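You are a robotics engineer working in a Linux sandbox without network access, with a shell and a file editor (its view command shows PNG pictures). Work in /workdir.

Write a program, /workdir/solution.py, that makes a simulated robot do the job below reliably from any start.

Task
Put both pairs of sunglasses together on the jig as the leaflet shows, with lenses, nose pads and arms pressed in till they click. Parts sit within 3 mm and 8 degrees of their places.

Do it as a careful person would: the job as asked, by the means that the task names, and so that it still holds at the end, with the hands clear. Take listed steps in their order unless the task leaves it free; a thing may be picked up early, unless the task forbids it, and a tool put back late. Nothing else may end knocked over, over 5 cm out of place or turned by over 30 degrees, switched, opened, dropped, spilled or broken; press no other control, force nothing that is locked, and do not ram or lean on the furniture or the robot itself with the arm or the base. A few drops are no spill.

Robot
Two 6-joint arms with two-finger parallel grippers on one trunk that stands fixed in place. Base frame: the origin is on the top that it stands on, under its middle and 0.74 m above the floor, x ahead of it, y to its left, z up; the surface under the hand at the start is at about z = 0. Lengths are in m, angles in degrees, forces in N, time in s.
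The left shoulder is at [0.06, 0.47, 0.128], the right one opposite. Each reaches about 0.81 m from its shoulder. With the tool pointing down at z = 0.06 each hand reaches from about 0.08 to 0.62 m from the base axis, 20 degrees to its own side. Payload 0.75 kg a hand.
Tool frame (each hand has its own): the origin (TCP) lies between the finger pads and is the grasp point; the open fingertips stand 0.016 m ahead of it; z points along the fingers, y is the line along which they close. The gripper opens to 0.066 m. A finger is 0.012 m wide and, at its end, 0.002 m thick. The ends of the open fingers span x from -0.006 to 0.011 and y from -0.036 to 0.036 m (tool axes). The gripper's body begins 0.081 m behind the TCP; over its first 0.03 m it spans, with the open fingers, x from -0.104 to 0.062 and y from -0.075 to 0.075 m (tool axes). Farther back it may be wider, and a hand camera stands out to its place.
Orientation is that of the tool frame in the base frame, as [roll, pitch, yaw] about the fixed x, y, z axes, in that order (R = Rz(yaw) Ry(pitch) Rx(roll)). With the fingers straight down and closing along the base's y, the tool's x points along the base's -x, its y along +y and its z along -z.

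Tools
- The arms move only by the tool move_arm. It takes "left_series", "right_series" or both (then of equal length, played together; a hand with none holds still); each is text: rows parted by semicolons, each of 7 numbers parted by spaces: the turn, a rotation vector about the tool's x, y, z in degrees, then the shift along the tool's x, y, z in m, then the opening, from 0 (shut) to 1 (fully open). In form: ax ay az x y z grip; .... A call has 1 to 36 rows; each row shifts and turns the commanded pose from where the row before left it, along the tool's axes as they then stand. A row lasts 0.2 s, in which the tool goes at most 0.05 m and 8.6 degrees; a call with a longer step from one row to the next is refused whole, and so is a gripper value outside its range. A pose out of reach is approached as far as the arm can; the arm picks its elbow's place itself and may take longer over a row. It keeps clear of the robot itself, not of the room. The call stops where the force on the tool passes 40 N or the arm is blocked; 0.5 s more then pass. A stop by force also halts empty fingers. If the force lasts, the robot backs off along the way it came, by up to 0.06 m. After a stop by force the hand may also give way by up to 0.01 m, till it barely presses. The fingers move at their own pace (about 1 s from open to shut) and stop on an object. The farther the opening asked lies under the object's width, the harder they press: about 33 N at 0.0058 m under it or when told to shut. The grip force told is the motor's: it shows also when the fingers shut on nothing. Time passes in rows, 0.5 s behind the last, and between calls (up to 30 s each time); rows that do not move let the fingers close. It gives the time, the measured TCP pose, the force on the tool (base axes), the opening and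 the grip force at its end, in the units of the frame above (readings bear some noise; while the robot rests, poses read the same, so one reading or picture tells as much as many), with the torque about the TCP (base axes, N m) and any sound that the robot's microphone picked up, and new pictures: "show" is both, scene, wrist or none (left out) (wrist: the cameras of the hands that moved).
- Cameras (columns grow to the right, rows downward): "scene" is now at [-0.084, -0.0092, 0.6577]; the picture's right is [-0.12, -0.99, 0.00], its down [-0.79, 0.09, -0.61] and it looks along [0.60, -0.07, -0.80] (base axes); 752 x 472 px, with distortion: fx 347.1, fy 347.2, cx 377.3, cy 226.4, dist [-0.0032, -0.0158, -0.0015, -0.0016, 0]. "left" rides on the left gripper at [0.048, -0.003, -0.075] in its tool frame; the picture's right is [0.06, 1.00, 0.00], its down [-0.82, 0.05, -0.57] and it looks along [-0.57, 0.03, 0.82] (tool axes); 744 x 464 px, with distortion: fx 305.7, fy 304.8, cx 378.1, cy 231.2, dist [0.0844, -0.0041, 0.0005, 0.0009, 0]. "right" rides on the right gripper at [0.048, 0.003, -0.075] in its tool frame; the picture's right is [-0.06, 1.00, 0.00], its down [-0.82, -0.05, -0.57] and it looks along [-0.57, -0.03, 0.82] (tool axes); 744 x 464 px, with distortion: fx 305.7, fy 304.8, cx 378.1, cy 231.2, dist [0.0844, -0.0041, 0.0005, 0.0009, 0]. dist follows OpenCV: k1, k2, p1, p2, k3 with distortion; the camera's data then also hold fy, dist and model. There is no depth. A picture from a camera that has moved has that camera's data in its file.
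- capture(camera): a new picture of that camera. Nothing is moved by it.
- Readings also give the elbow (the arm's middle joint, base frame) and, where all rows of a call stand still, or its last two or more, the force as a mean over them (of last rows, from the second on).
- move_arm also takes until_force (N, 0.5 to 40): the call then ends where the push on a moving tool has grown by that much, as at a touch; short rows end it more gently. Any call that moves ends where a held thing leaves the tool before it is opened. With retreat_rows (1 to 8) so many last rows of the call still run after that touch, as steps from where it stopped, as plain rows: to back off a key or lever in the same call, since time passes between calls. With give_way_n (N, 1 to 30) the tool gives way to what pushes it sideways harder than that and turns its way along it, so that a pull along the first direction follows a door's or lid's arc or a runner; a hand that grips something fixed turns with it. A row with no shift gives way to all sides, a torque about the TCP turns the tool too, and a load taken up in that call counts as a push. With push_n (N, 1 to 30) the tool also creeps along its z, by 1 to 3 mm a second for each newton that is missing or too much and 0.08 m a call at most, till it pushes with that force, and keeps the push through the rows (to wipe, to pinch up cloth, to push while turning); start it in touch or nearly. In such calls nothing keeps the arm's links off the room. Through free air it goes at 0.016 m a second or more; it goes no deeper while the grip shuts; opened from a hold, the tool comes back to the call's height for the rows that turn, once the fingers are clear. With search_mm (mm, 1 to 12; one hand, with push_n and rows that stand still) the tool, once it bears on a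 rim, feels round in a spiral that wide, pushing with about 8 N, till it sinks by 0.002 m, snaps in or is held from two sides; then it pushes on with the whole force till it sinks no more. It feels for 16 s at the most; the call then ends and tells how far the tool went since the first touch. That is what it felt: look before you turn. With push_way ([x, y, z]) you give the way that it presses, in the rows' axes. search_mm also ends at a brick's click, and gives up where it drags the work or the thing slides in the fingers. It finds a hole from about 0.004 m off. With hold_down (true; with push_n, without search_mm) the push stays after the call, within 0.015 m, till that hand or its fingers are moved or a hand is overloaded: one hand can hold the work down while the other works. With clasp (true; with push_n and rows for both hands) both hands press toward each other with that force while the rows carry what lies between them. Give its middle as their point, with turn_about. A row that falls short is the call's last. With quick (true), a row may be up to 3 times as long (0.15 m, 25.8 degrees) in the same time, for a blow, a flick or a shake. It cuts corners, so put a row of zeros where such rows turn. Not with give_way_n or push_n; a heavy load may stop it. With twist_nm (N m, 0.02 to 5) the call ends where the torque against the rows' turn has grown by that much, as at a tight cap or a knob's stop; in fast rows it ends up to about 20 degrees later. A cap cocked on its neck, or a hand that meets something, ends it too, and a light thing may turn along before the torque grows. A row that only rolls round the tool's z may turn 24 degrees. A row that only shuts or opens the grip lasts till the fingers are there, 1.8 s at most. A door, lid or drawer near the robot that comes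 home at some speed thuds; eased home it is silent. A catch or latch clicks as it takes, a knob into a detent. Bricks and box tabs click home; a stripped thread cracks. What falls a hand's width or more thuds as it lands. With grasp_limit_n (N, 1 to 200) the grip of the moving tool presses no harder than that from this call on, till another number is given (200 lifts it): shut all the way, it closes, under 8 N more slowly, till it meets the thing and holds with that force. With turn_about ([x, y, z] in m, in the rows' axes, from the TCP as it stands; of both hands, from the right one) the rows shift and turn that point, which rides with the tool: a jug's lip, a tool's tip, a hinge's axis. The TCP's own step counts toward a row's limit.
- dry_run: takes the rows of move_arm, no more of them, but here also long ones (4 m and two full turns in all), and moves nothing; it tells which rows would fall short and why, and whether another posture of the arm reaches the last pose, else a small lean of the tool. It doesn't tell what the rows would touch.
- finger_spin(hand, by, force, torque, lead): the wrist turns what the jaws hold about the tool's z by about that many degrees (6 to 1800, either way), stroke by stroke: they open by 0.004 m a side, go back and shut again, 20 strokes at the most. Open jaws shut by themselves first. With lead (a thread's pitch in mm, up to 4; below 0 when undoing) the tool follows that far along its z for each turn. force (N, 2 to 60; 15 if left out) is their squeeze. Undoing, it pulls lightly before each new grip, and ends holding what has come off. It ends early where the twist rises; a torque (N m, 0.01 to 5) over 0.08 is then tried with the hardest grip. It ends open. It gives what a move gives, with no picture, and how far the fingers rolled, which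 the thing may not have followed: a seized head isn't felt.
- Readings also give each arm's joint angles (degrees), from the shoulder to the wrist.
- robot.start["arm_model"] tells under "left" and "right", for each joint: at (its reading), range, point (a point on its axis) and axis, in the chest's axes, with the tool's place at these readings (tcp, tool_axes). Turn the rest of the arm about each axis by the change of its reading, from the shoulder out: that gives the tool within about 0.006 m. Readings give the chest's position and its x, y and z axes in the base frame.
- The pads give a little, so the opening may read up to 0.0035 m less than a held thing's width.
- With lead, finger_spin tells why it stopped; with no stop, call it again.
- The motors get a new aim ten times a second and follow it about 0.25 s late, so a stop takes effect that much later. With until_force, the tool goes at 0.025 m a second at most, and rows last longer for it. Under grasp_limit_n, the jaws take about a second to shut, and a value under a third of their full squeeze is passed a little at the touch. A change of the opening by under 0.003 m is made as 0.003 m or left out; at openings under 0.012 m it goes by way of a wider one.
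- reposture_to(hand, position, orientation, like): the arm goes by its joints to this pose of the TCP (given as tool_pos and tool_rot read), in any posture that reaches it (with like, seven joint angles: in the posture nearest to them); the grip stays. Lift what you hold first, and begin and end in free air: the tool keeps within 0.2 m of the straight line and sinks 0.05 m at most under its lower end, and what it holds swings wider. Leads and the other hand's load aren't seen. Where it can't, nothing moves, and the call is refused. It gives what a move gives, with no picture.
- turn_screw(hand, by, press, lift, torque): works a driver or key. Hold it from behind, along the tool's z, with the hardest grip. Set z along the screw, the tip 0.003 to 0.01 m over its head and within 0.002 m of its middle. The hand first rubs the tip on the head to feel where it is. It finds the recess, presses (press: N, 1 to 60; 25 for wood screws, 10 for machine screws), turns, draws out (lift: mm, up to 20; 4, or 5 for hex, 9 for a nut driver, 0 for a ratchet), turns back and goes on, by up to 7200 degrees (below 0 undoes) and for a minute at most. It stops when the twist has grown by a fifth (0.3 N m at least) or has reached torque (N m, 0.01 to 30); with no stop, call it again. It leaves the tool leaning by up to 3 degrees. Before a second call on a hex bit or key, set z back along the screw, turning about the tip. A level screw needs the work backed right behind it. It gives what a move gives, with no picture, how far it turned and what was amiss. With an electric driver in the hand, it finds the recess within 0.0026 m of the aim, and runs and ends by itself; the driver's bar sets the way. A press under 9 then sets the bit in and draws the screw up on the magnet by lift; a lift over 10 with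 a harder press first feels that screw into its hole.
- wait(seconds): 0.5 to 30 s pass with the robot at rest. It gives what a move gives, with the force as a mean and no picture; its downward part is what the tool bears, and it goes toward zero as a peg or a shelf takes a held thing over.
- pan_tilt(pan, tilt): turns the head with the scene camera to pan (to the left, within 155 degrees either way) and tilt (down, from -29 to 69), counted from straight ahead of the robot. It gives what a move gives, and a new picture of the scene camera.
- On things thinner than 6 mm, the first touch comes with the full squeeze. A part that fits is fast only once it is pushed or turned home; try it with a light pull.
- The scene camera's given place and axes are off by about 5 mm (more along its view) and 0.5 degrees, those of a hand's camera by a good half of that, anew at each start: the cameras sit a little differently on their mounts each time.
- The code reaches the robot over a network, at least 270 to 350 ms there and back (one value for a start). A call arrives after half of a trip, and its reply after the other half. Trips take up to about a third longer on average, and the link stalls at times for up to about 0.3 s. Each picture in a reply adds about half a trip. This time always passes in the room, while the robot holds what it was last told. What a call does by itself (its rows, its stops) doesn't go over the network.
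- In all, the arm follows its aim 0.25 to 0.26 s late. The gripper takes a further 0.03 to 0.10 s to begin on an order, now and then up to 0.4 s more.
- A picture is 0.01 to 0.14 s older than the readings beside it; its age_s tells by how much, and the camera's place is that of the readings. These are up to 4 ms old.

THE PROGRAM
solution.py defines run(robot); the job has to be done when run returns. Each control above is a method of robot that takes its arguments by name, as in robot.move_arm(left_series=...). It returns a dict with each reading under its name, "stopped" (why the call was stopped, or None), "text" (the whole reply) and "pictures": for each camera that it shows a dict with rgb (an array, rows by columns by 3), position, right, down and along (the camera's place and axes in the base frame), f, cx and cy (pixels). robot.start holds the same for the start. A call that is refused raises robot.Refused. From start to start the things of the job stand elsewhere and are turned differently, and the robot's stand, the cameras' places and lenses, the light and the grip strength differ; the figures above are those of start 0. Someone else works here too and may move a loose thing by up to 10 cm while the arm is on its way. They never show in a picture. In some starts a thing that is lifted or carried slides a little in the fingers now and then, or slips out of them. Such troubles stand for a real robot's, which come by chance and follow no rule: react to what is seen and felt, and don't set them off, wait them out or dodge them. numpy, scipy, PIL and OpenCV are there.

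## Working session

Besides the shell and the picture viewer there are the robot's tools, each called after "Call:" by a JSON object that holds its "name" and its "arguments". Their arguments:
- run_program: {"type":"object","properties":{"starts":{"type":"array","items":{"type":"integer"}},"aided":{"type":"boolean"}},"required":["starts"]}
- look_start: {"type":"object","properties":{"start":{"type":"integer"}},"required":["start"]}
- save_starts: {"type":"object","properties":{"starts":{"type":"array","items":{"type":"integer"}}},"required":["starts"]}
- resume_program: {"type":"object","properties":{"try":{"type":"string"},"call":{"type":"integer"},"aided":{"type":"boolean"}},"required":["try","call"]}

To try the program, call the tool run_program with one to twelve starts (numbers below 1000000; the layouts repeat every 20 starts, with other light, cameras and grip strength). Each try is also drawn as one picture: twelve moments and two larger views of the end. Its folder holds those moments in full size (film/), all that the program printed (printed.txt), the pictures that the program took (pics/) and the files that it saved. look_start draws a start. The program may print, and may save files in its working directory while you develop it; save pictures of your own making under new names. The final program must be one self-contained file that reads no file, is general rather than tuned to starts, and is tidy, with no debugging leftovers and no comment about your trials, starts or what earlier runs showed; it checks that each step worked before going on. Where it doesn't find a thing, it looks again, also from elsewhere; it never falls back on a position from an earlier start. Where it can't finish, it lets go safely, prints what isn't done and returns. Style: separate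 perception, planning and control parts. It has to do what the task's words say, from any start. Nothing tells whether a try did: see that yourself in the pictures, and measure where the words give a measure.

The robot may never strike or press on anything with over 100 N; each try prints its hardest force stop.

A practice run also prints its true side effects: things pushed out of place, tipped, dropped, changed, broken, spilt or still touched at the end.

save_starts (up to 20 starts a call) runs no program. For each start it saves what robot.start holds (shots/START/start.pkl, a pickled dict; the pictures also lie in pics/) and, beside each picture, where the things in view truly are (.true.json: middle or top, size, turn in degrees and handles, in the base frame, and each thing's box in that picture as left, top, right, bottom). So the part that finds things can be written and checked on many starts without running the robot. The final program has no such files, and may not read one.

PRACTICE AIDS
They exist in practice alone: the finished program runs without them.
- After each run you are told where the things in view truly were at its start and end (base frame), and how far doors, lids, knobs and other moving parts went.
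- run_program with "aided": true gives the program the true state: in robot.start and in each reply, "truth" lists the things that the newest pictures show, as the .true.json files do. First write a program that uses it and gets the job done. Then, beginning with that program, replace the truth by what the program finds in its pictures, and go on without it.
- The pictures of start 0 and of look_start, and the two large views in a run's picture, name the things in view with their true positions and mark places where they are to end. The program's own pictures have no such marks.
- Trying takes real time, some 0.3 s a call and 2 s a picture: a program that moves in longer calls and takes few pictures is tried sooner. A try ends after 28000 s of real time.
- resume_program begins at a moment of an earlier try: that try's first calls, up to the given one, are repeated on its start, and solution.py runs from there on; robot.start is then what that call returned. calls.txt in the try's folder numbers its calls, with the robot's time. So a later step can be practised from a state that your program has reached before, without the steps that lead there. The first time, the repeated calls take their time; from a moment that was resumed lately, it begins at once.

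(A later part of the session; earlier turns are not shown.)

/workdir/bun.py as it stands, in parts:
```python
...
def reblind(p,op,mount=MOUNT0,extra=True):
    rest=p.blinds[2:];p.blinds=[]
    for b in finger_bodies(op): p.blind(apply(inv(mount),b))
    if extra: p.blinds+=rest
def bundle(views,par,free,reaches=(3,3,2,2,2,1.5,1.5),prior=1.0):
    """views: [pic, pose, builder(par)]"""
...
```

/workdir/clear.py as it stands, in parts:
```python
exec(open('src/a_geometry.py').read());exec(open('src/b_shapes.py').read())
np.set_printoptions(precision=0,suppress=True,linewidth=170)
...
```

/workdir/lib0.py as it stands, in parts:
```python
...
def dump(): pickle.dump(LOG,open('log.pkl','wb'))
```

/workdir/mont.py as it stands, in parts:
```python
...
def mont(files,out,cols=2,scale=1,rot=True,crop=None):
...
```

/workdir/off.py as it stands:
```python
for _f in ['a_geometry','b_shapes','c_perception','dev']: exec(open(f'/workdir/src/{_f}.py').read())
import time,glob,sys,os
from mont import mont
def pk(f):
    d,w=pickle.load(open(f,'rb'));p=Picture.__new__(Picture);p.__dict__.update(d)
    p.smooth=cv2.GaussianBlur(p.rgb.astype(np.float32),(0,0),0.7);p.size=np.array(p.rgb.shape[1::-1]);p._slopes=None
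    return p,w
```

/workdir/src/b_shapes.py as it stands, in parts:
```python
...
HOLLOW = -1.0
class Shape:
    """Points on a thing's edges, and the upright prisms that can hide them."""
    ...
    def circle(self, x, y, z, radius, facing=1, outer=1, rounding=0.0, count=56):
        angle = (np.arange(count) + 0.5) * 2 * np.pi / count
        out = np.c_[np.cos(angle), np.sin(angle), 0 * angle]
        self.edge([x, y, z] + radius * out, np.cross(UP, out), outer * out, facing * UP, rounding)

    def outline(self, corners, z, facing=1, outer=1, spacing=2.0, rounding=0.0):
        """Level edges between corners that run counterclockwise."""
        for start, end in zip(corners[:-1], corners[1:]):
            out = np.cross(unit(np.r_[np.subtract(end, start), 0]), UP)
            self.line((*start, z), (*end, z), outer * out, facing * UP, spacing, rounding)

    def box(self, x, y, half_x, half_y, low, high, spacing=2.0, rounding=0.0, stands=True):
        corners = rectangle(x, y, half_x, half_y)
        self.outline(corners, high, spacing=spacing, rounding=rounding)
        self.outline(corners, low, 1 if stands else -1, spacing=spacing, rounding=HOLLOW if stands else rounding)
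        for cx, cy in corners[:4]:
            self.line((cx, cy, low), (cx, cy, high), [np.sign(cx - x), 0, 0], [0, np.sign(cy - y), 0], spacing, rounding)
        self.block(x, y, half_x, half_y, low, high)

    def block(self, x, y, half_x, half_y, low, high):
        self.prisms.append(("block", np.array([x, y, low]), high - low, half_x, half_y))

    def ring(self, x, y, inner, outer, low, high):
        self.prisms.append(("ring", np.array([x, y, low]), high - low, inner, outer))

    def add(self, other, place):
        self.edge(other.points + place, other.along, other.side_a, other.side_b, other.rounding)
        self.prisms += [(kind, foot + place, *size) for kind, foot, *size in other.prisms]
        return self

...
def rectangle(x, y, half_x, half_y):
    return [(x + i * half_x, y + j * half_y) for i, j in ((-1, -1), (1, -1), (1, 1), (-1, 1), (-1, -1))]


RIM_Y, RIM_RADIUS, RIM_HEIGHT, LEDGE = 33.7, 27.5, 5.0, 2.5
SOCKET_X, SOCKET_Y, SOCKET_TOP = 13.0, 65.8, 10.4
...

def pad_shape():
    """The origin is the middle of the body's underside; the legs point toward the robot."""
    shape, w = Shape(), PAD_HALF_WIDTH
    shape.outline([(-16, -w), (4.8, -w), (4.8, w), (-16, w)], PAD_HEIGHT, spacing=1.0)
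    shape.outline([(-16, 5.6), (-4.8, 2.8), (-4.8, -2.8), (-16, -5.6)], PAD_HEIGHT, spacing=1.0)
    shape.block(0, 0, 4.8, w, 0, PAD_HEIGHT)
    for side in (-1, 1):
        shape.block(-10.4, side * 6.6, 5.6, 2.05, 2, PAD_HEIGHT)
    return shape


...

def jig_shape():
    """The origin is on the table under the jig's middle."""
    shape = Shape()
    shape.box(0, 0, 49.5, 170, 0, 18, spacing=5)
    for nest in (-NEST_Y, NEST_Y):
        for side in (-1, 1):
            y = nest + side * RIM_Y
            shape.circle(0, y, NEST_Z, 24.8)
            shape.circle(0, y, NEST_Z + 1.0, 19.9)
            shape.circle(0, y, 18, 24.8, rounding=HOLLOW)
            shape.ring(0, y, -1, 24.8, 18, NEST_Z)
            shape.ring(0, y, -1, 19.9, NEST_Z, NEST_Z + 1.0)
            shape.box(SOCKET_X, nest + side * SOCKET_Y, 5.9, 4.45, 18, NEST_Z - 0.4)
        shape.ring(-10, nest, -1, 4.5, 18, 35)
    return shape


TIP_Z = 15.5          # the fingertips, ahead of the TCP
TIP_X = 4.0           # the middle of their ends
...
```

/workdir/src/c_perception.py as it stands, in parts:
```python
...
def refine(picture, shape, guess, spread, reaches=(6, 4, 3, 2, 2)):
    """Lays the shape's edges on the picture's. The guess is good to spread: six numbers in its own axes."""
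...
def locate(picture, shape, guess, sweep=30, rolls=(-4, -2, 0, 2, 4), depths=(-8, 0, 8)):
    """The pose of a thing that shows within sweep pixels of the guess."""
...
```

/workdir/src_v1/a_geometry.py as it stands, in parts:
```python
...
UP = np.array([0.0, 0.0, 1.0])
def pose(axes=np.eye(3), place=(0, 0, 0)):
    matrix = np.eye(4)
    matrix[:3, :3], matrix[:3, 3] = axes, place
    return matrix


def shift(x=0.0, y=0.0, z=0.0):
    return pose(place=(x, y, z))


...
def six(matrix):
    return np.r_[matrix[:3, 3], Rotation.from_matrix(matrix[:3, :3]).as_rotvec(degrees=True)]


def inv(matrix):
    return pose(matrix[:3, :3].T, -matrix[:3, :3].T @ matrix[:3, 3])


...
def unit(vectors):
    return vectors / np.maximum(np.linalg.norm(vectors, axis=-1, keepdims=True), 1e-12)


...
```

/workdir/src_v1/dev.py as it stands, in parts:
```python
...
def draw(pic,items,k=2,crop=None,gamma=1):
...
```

View /workdir/pics/a.png

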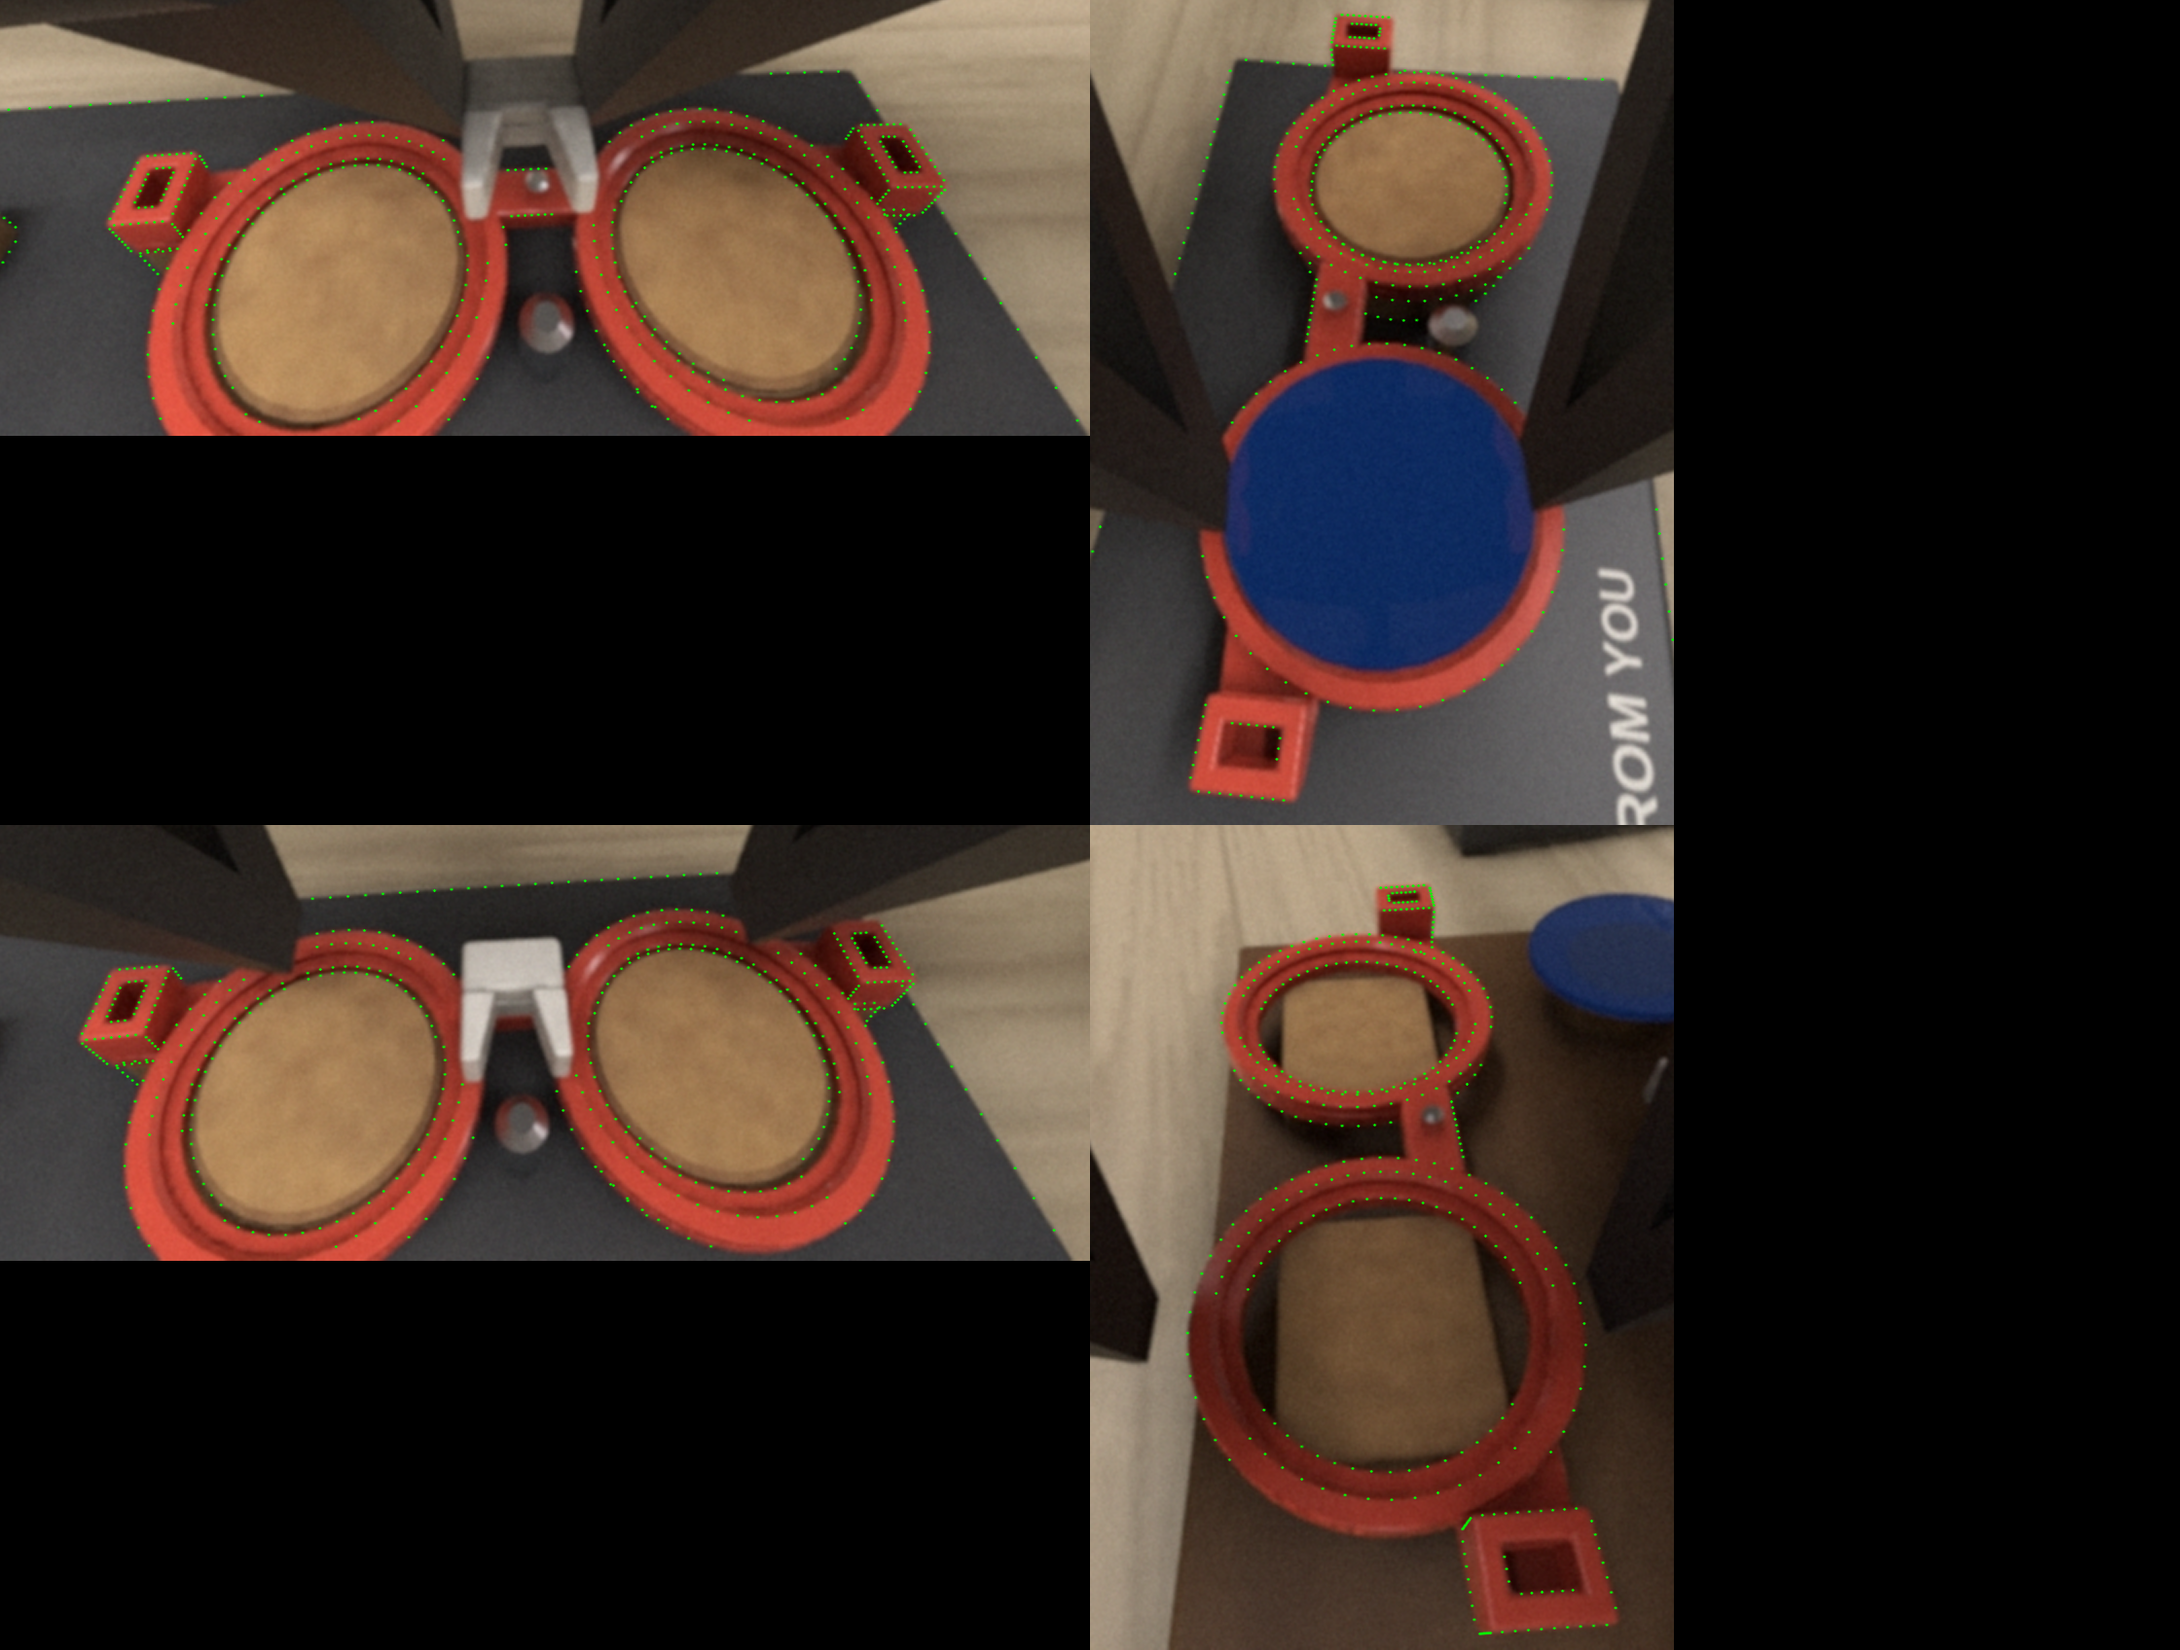

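```bash
cd /workdir && python - <<'E'
s=open('src/b_shapes.py').read()
a=s.index('RIM_Y, RIM_RADIUS');b=s.index('def pad_shape')
s=s[:a]+'''RIM_Y, RIM_RADIUS, RIM_HEIGHT, LEDGE = 33.5, 27.52, 5.4, 2.5
SOCKET_X, SOCKET_Y, SOCKET_TOP = 13.05, 65.55, 10.55
PEG_X = 11.1
LENS_RADIUS, LENS_HEIGHT = 23.0, 3.0
PAD_HALF_WIDTH, PAD_HEIGHT = 8.65, 9.5
NEST_Y, NEST_Z = 85.0, 30.0


def front_shape():
    """The origin lies between the rims' middles, at their underside."""
    shape = Shape()
    for side in (-1, 1):
        y = side * RIM_Y
        shape.circle(0, y, RIM_HEIGHT, RIM_RADIUS, rounding=0.25)
        shape.circle(0, y, 0, RIM_RADIUS, facing=-1, rounding=0.6)
        shape.circle(0, y, RIM_HEIGHT, 24.37, outer=-1)
        shape.circle(0, y, LEDGE + 0.1, 20.92, outer=-1)
        shape.ring(0, y, 24.37, RIM_RADIUS, 0, RIM_HEIGHT)
        shape.ring(0, y, 20.92, RIM_RADIUS, 0, LEDGE + 0.1)
        shape.box(SOCKET_X, side * SOCKET_Y, 6.3, 4.82, 0, SOCKET_TOP, 1.3, 0.27, stands=False)
        shape.outline(rectangle(SOCKET_X, side * SOCKET_Y, 3.56, 2.06), SOCKET_TOP + 0.01, outer=-1, spacing=1.1)
        shape.block(SOCKET_X, side * 61, 6.25, 3, 0, RIM_HEIGHT)
    shape.outline([(15.7, -8), (15.7, 8)], 4.9, spacing=1.5, rounding=0.25)
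    shape.outline([(6.6, 6), (6.6, -6)], 4.9, spacing=1.5, rounding=0.25)
    shape.block(PEG_X, 0, 4.5, 12, 0, 4.9)
    return shape


def lens_shape():
    """The origin is the middle of the underside."""
    shape = Shape()
    shape.circle(0, 0, LENS_HEIGHT, LENS_RADIUS, rounding=0.5, count=80)
    shape.circle(0, 0, 0, LENS_RADIUS, facing=-1, rounding=0.5, count=80)
    shape.ring(0, 0, -1, LENS_RADIUS, 0, LENS_HEIGHT)
    return shape


'''+s[b:]
a=s.index('def jig_shape');b=s.index('TIP_Z =')
s=s[:a]+'''def jig_shape():
    """The origin is on the table under the jig's middle."""
    shape = Shape()
    shape.box(0, 0, 50, 170, 0, 18.2, 4.3, 2.5)
    for nest in (-NEST_Y, NEST_Y):
        for side in (-1, 1):
            y = nest + side * RIM_Y
            shape.circle(0, y, NEST_Z, 24.5)
            shape.circle(0, y, NEST_Z + 1.8, 19.9)
            shape.circle(0, y, 18.2, 24.5, rounding=HOLLOW)
            shape.ring(0, y, -1, 24.5, 18.2, NEST_Z)
            shape.ring(0, y, -1, 19.9, NEST_Z, NEST_Z + 1.8)
            shape.box(SOCKET_X, nest + side * SOCKET_Y, 5.75, 4.5, 18.2, NEST_Z - 0.1, rounding=0.2)
        shape.ring(-10, nest, -1, 4.5, 18.2, 35)
    return shape


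'''+s[b:]
open('src/b_shapes.py','w').write(s)
E
cat > t.py <<'E'
from bun import *
ims=[]
for f,c in [('b1',(320,225,420,345)),('b2',(320,255,420,375)),('held',(320,255,420,375)),('jig0',(320,255,420,375)),('f5',(315,275,415,395))]:
    p,w=pk(f'runs/024_start0/{f}.pkl');ims.append(draw(p,[],4,c,0.8))
for f,c in [('021_start0/jig0',(420,20,520,140)),('022_start0/f5',(420,0,520,120)),('012_start0/b1',(0,0,744,464))]:
    p,w=pk(f'runs/{f}.pkl');ims.append(draw(p,[],4 if c[0] else 1,c,0.8)[:480,:400])
mont(ims,'pics/a.png',4,1,False)
E
python t.py
```

```text
(no output)
```

View /workdir/pics/a.png

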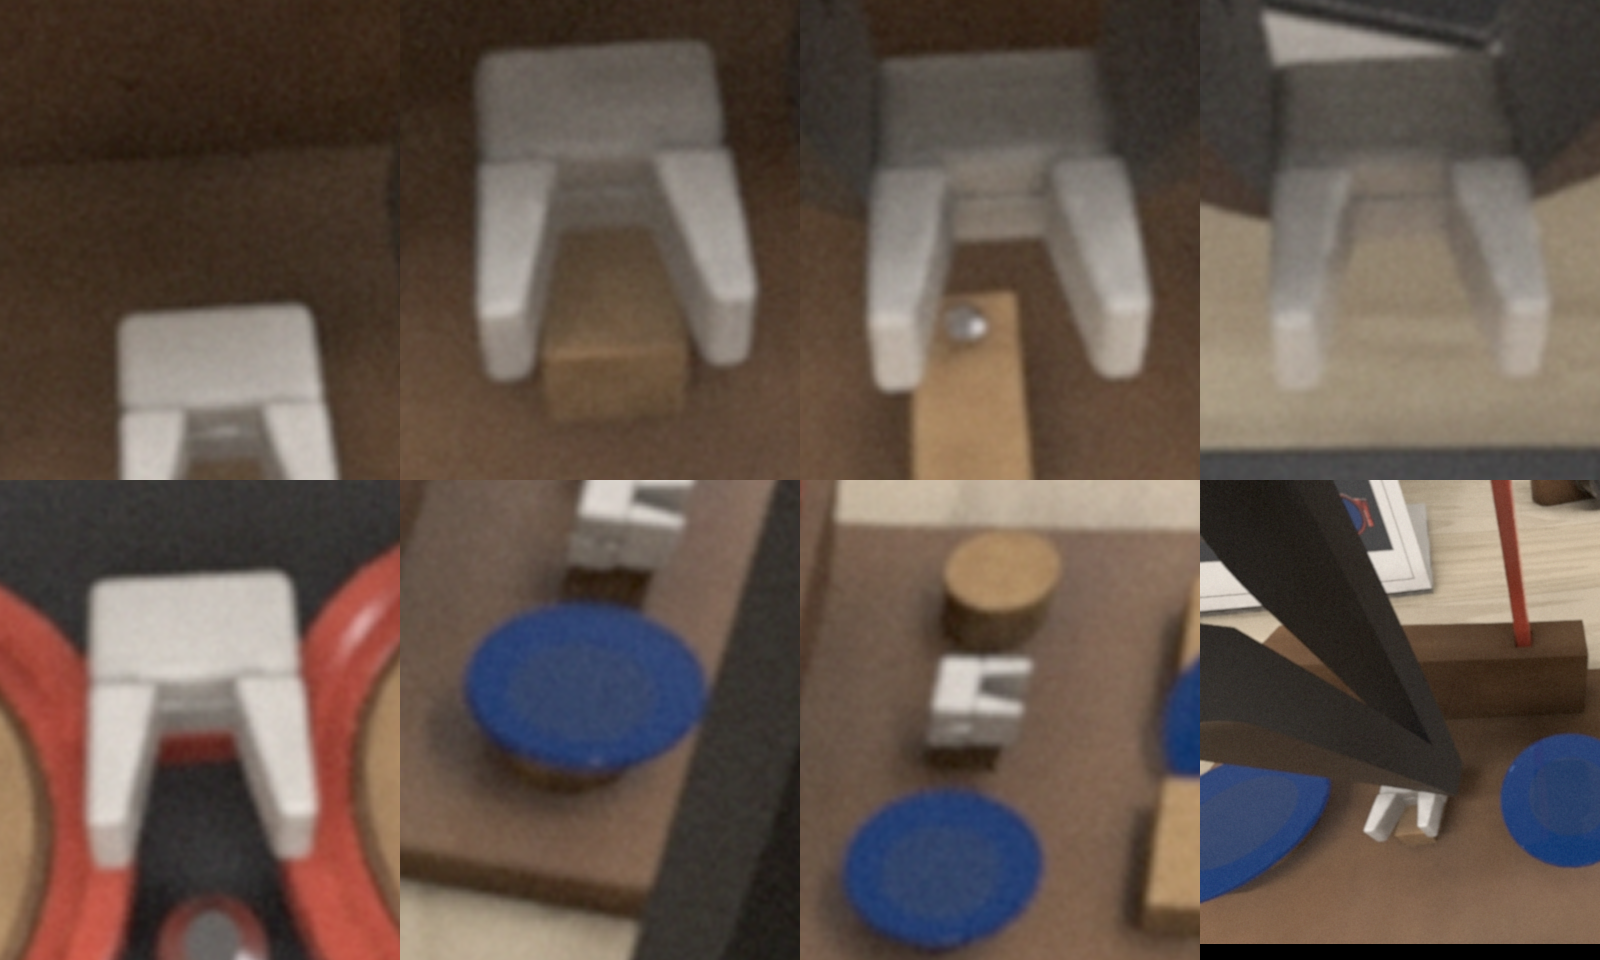

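```bash
cd /workdir && cat > t.py <<'E'
from bun import *
ims=[]
for f,c,k in [('024_start0/a3',(320,140,420,440),3),('024_start0/a4',(320,140,420,440),3),('024_start0/t0',(310,50,410,350),3),('024_start0/t1',(310,50,410,350),3),('024_start0/b0',(230,0,530,300),3)]:
    p,w=pk(f'runs/{f}.pkl');ims.append(draw(p,[],k,c,0.8))
cv2.imwrite('pics/a.png',np.hstack(ims))
E
python t.py
```

```text
(no output)
```

View /workdir/pics/a.png

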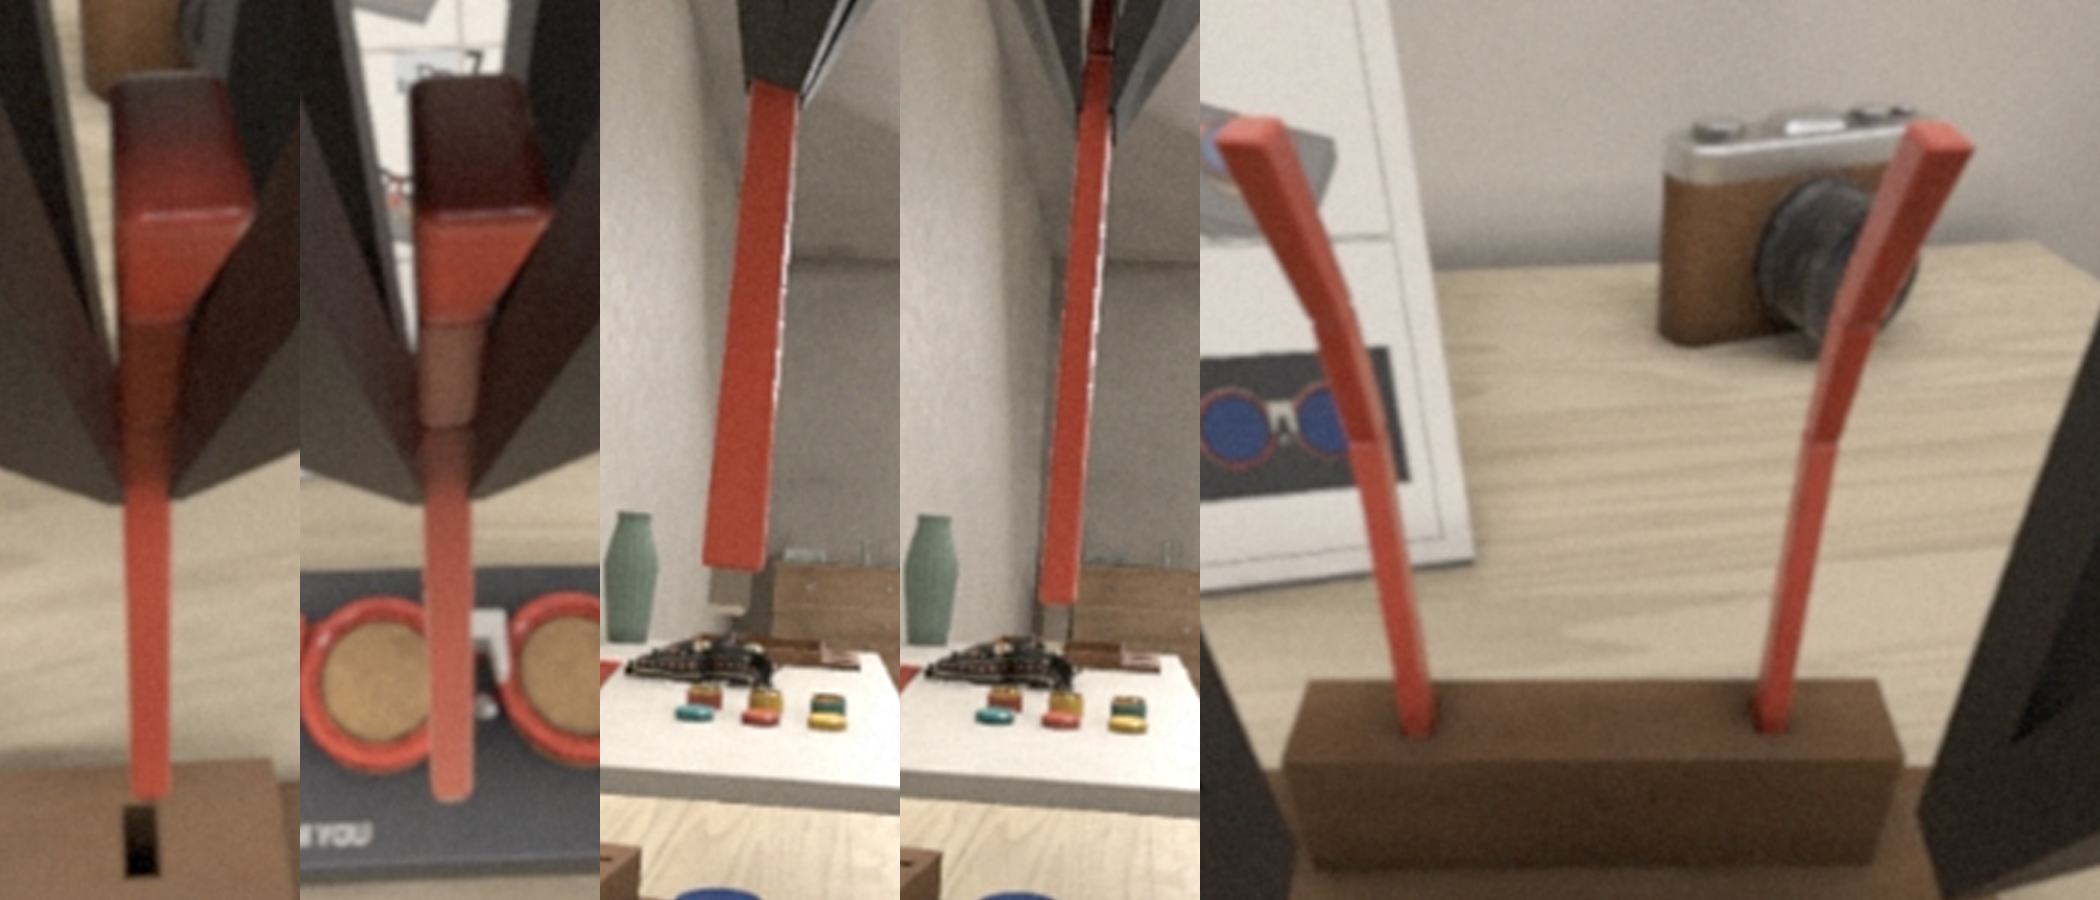

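```bash
cd /workdir && cat > t.py <<'E'
from bun import *
par=dict(bz=9,br=1,rx=65,ra=12,rb=60,rz=44,rr=.5,lx=8,ly=50,lz=21.8,lr=23,lrr=.5,fx=-55.2,fz=20.4,px=12.8,pz=20.4,a=4.8,w=8.65,h=9.5,t=-16,ti=5.6,ri=2.8,tz=2,th=9.5,prr=.4,
 ax=64.5,ay=35,aw=3,z0=7,n0=-4.75,f0=4.75,z1=96,n1=-3.75,f1=3.75,z2=116,n2=-12,f2=-4,z3=139,n3=-28,z4=140,f3=-19,ar=.4,qx=11.1,qy=0,qz=7)
def pad(p):
    g=type('P',(),p);s=Shape()
    s.outline([(-g.a,-g.w),(g.a,-g.w),(g.a,g.w),(-g.a,g.w)],g.h,spacing=.9,rounding=g.prr)
    for k in (-1,1):
        s.line((-g.a,k*g.w,g.h),(g.t,k*g.w,g.th),[0,k,0],UP,.9,g.prr)
        s.line((-g.a,k*g.ri,g.h),(g.t,k*g.ti,g.th),unit(np.array([-.25,-k,0])),UP,.9,g.prr)
        s.line((g.t,k*g.ti,g.th),(g.t,k*g.w,g.th),[-1,0,0],UP,.9,g.prr)
        s.line((g.t,k*g.ti,g.tz),(g.t,k*g.w,g.tz),[-1,0,0],-UP,.9,g.prr)
        s.line((g.t,k*g.w,g.tz),(g.t,k*g.w,g.th),[-1,0,0],[0,k,0],1.6,g.prr)
        s.line((g.t,k*g.ti,g.tz),(g.t,k*g.ti,g.th),[-1,0,0],[0,-k,0],1.6,g.prr)
        s.block(-10,k*7.1,5.5,1.3,2.5,9)
    s.line((-g.a,-2.8,0),(-g.a,2.8,0),[-1,0,0],-UP,.9,g.prr)
    s.block(0,0,4.6,8.4,0.3,9.2);return s
def arm(p):
    g=type('P',(),p);s=Shape()
    near=np.array([(g.n0,0,g.z0),(g.n1,0,g.z1),(g.n2,0,g.z2),(g.n3,0,g.z3)]);far=np.array([(g.f0,0,g.z0),(g.f1,0,g.z1),(g.f2,0,g.z2),(g.f3,0,g.z4)])
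    Y=np.array([0,1.,0])
    for line,k in ((near,-1),(far,1)):
        for a,b,n in zip(line[:-1],line[1:],(40,9,12)):
            out=k*np.cross(Y,unit(b-a))
            for j in (-1,1): s.line(a+j*g.aw*Y,b+j*g.aw*Y,out,j*Y,np.linalg.norm(b-a)/(n+.5),g.ar)
        s.line(line[0]-g.aw*Y,line[0]+g.aw*Y,[k,0,0],-UP,.7,g.ar)
        s.line(line[3]-g.aw*Y,line[3]+g.aw*Y,out,UP,.7,g.ar)
    for j in (-1,1):
        s.line(near[3]+j*g.aw*Y,far[3]+j*g.aw*Y,UP,j*Y,1.3,g.ar);s.line(near[0]+j*g.aw*Y,far[0]+j*g.aw*Y,-UP,j*Y,1.3,g.ar)
    s.block(0,0,3.5,2.9,7.5,96)
    return s
def lens(p):
    s=Shape();s.circle(0,0,3,p['lr'],rounding=p['lrr'],count=80);s.circle(0,0,0,p['lr'],facing=-1,rounding=p['lrr'],count=80);s.ring(0,0,-1,22.5,0,3);return s
def board(front,lenses=(-1,1),haspad=True,arms=(-1,1)):
    def mk(p):
        g=type('P',(),p);s=Shape();s.box(0,0,85,85,0,g.bz,4.1,g.br);s.box(g.rx,0,g.ra,g.rb,g.bz,g.rz,3.3,g.rr)
        for k in (-1,1): s.block(-55,k*RIM_Y,16,18,9,20.4)
        if front: s.add(front_shape(),[g.fx,0,g.fz])
        for k in lenses: s.add(lens(p),[g.lx,k*g.ly,g.lz])
        if haspad: s.add(pad(p),[g.px,0,g.pz])
        for k in arms: s.add(arm(p),[g.ax,k*g.ay,9])
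        return s
    return mk
A,B,C=board(1),board(0),board(0,haspad=False)
FP=lambda p:front_shape().add(pad(p),[p['qx'],p['qy'],p['qz']])
L=[('011/b0',66,A,0),('011/b1',66,A,0),('011/b2',66,A,0),('012/b0',66,B,0),('012/b1',66,B,0),('021/b0',66,B,0),('021/b1',58,B,0),('024/b0',66,B,0),('024/b1',30,B,0),('024/b2',30,B,0),
('024/a0',66,C,0),('024/a1',26,C,0),('024/f5',66,FP,0)]
V=[]
for f,op,mk,k in L:
    p,w=pk('runs/%s_start0/%s.pkl'%tuple(f.split('/')));reblind(p,op);w=w[0]
    if mk is A and w[2,3]>12: w=w@shift(55.2,0,-20.4)
    ft=locate(p,mk(par),w,16,(-2,-1,0,1,2),(-6,-4,-2,0,2,4,6));print(f,'%.2f'%ft.share,ft.count,end='; ');V.append([p,ft.pose,mk])
p2,w2=pk('runs/024_start0/a2.pkl');inc=inv(p2.pose)@w2[0]@shift(64.5,-35,9)
for n in ('a3','a4'):
    p,_=pk(f'runs/024_start0/{n}.pkl');p.blinds=[];ft=refine(p,arm(par),p.pose@inc,[1,1,1,1,1,1]);print(ft.share,ft.count,six(inv(p.pose@inc)@ft.pose));V.append([p,ft.pose,arm])
for k in range(2): bundle(V,par,[k for k in par if k not in ('z0',)],prior=2)
pickle.dump(par,open('par2.pkl','wb'))
cv2.imwrite('pics/a.png',np.hstack([draw(V[i][0],[(V[i][2](par),V[i][1])],2,c) for i,c in ((7,(200,0,560,464)),(5,(220,0,560,464)),(9,(320,0,420,464)),(12,(320,0,420,464)),(13,(320,0,420,464)))]))
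E
python t.py
```

```text
011/b0 0.79 549; 011/b1 0.74 420; 011/b2 0.76 445; 012/b0 0.76 312; 012/b1 0.70 229; 021/b0 0.87 214; 021/b1 0.84 162; 024/b0 0.66 440; 024/b1 0.65 228; 024/b2 0.60 179; 024/a0 0.80 316; 024/a1 0.65 222; 024/f5 0.87 403; 0.7590361445783133 63 [-0.16  0.39 -0.14 -0.42  0.57  2.61]
0.8192771084337349 68 [-0.13 -0.33  1.13 -0.85 -0.05  2.16]
bz=9.68(0.15) br=1.79(0.17) rx=65.30(0.07) ra=12.02(0.05) rb=59.89(0.05) rz=43.50(0.14) rr=0.24(0.17) lx=8.18(0.05) ly=49.93(0.02) lz=21.73(0.13) lr=22.89(0.02) lrr=1.10(0.05) fx=-55.02(0.04) fz=20.15(0.14) px=13.09(0.07) pz=19.98(0.19) a=4.70(0.06) w=8.56(0.02) h=9.76(0.17) t=-15.93(0.06) ti=5.71(0.04) ri=2.90(0.05) tz=1.21(0.18) th=9.52(0.17) prr=0.38(0.11) ax=64.23(0.15) ay=35.07(0.03) aw=2.40(0.02) n0=-4.64(0.18) f0=5.35(0.23) z1=96.04(0.26) n1=-3.59(0.16) f1=2.89(0.20) z2=116.17(0.30) n2=-11.67(0.26) f2=-3.87(0.25) z3=139.36(0.17) n3=-28.31(0.23) z4=139.97(0.16) f3=-19.45(0.22) ar=0.23(0.14) qx=10.90(0.12) qy=0.31(0.04) qz=6.91(0.23)
0.88/702/0.19 0.84/564/0.19 0.86/583/0.23 0.92/410/0.14 0.90/328/0.18 0.91/248/0.16 0.98/189/0.18 0.89/664/0.21 0.88/339/0.19 0.86/299/0.22 0.95/396/0.21 0.77/344/0.23 0.93/469/0.21 0.24/80/0.69 0.56/79/0.24
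bz=9.72(0.15) br=2.18(0.17) rx=65.19(0.07) ra=12.04(0.05) rb=59.86(0.05) rz=43.43(0.14) rr=0.33(0.16) lx=8.17(0.04) ly=49.92(0.02) lz=21.58(0.13) lr=22.87(0.02) lrr=1.08(0.05) fx=-55.00(0.04) fz=19.97(0.14) px=13.10(0.07) pz=19.81(0.19) a=4.71(0.07) w=8.55(0.02) h=9.77(0.17) t=-15.90(0.06) ti=5.71(0.04) ri=2.91(0.05) tz=1.08(0.18) th=9.47(0.17) prr=0.42(0.12) ax=64.19(0.15) ay=35.05(0.03) aw=2.34(0.02) n0=-4.74(0.18) f0=5.89(0.20) z1=96.28(0.28) n1=-3.48(0.15) f1=2.49(0.17) z2=116.33(0.26) n2=-10.80(0.21) f2=-4.00(0.24) z3=139.45(0.16) n3=-28.94(0.20) z4=139.92(0.16) f3=-19.72(0.20) ar=0.12(0.14) qx=10.90(0.12) qy=0.32(0.04) qz=6.88(0.23)
0.88/703/0.19 0.84/564/0.18 0.86/584/0.23 0.92/409/0.14 0.90/328/0.18 0.99/248/0.17 0.99/189/0.18 0.93/663/0.18 0.88/332/0.19 0.85/297/0.22 0.96/340/0.18 0.91/336/0.22 0.92/468/0.22 0.47/113/0.63 0.78/79/0.31
```

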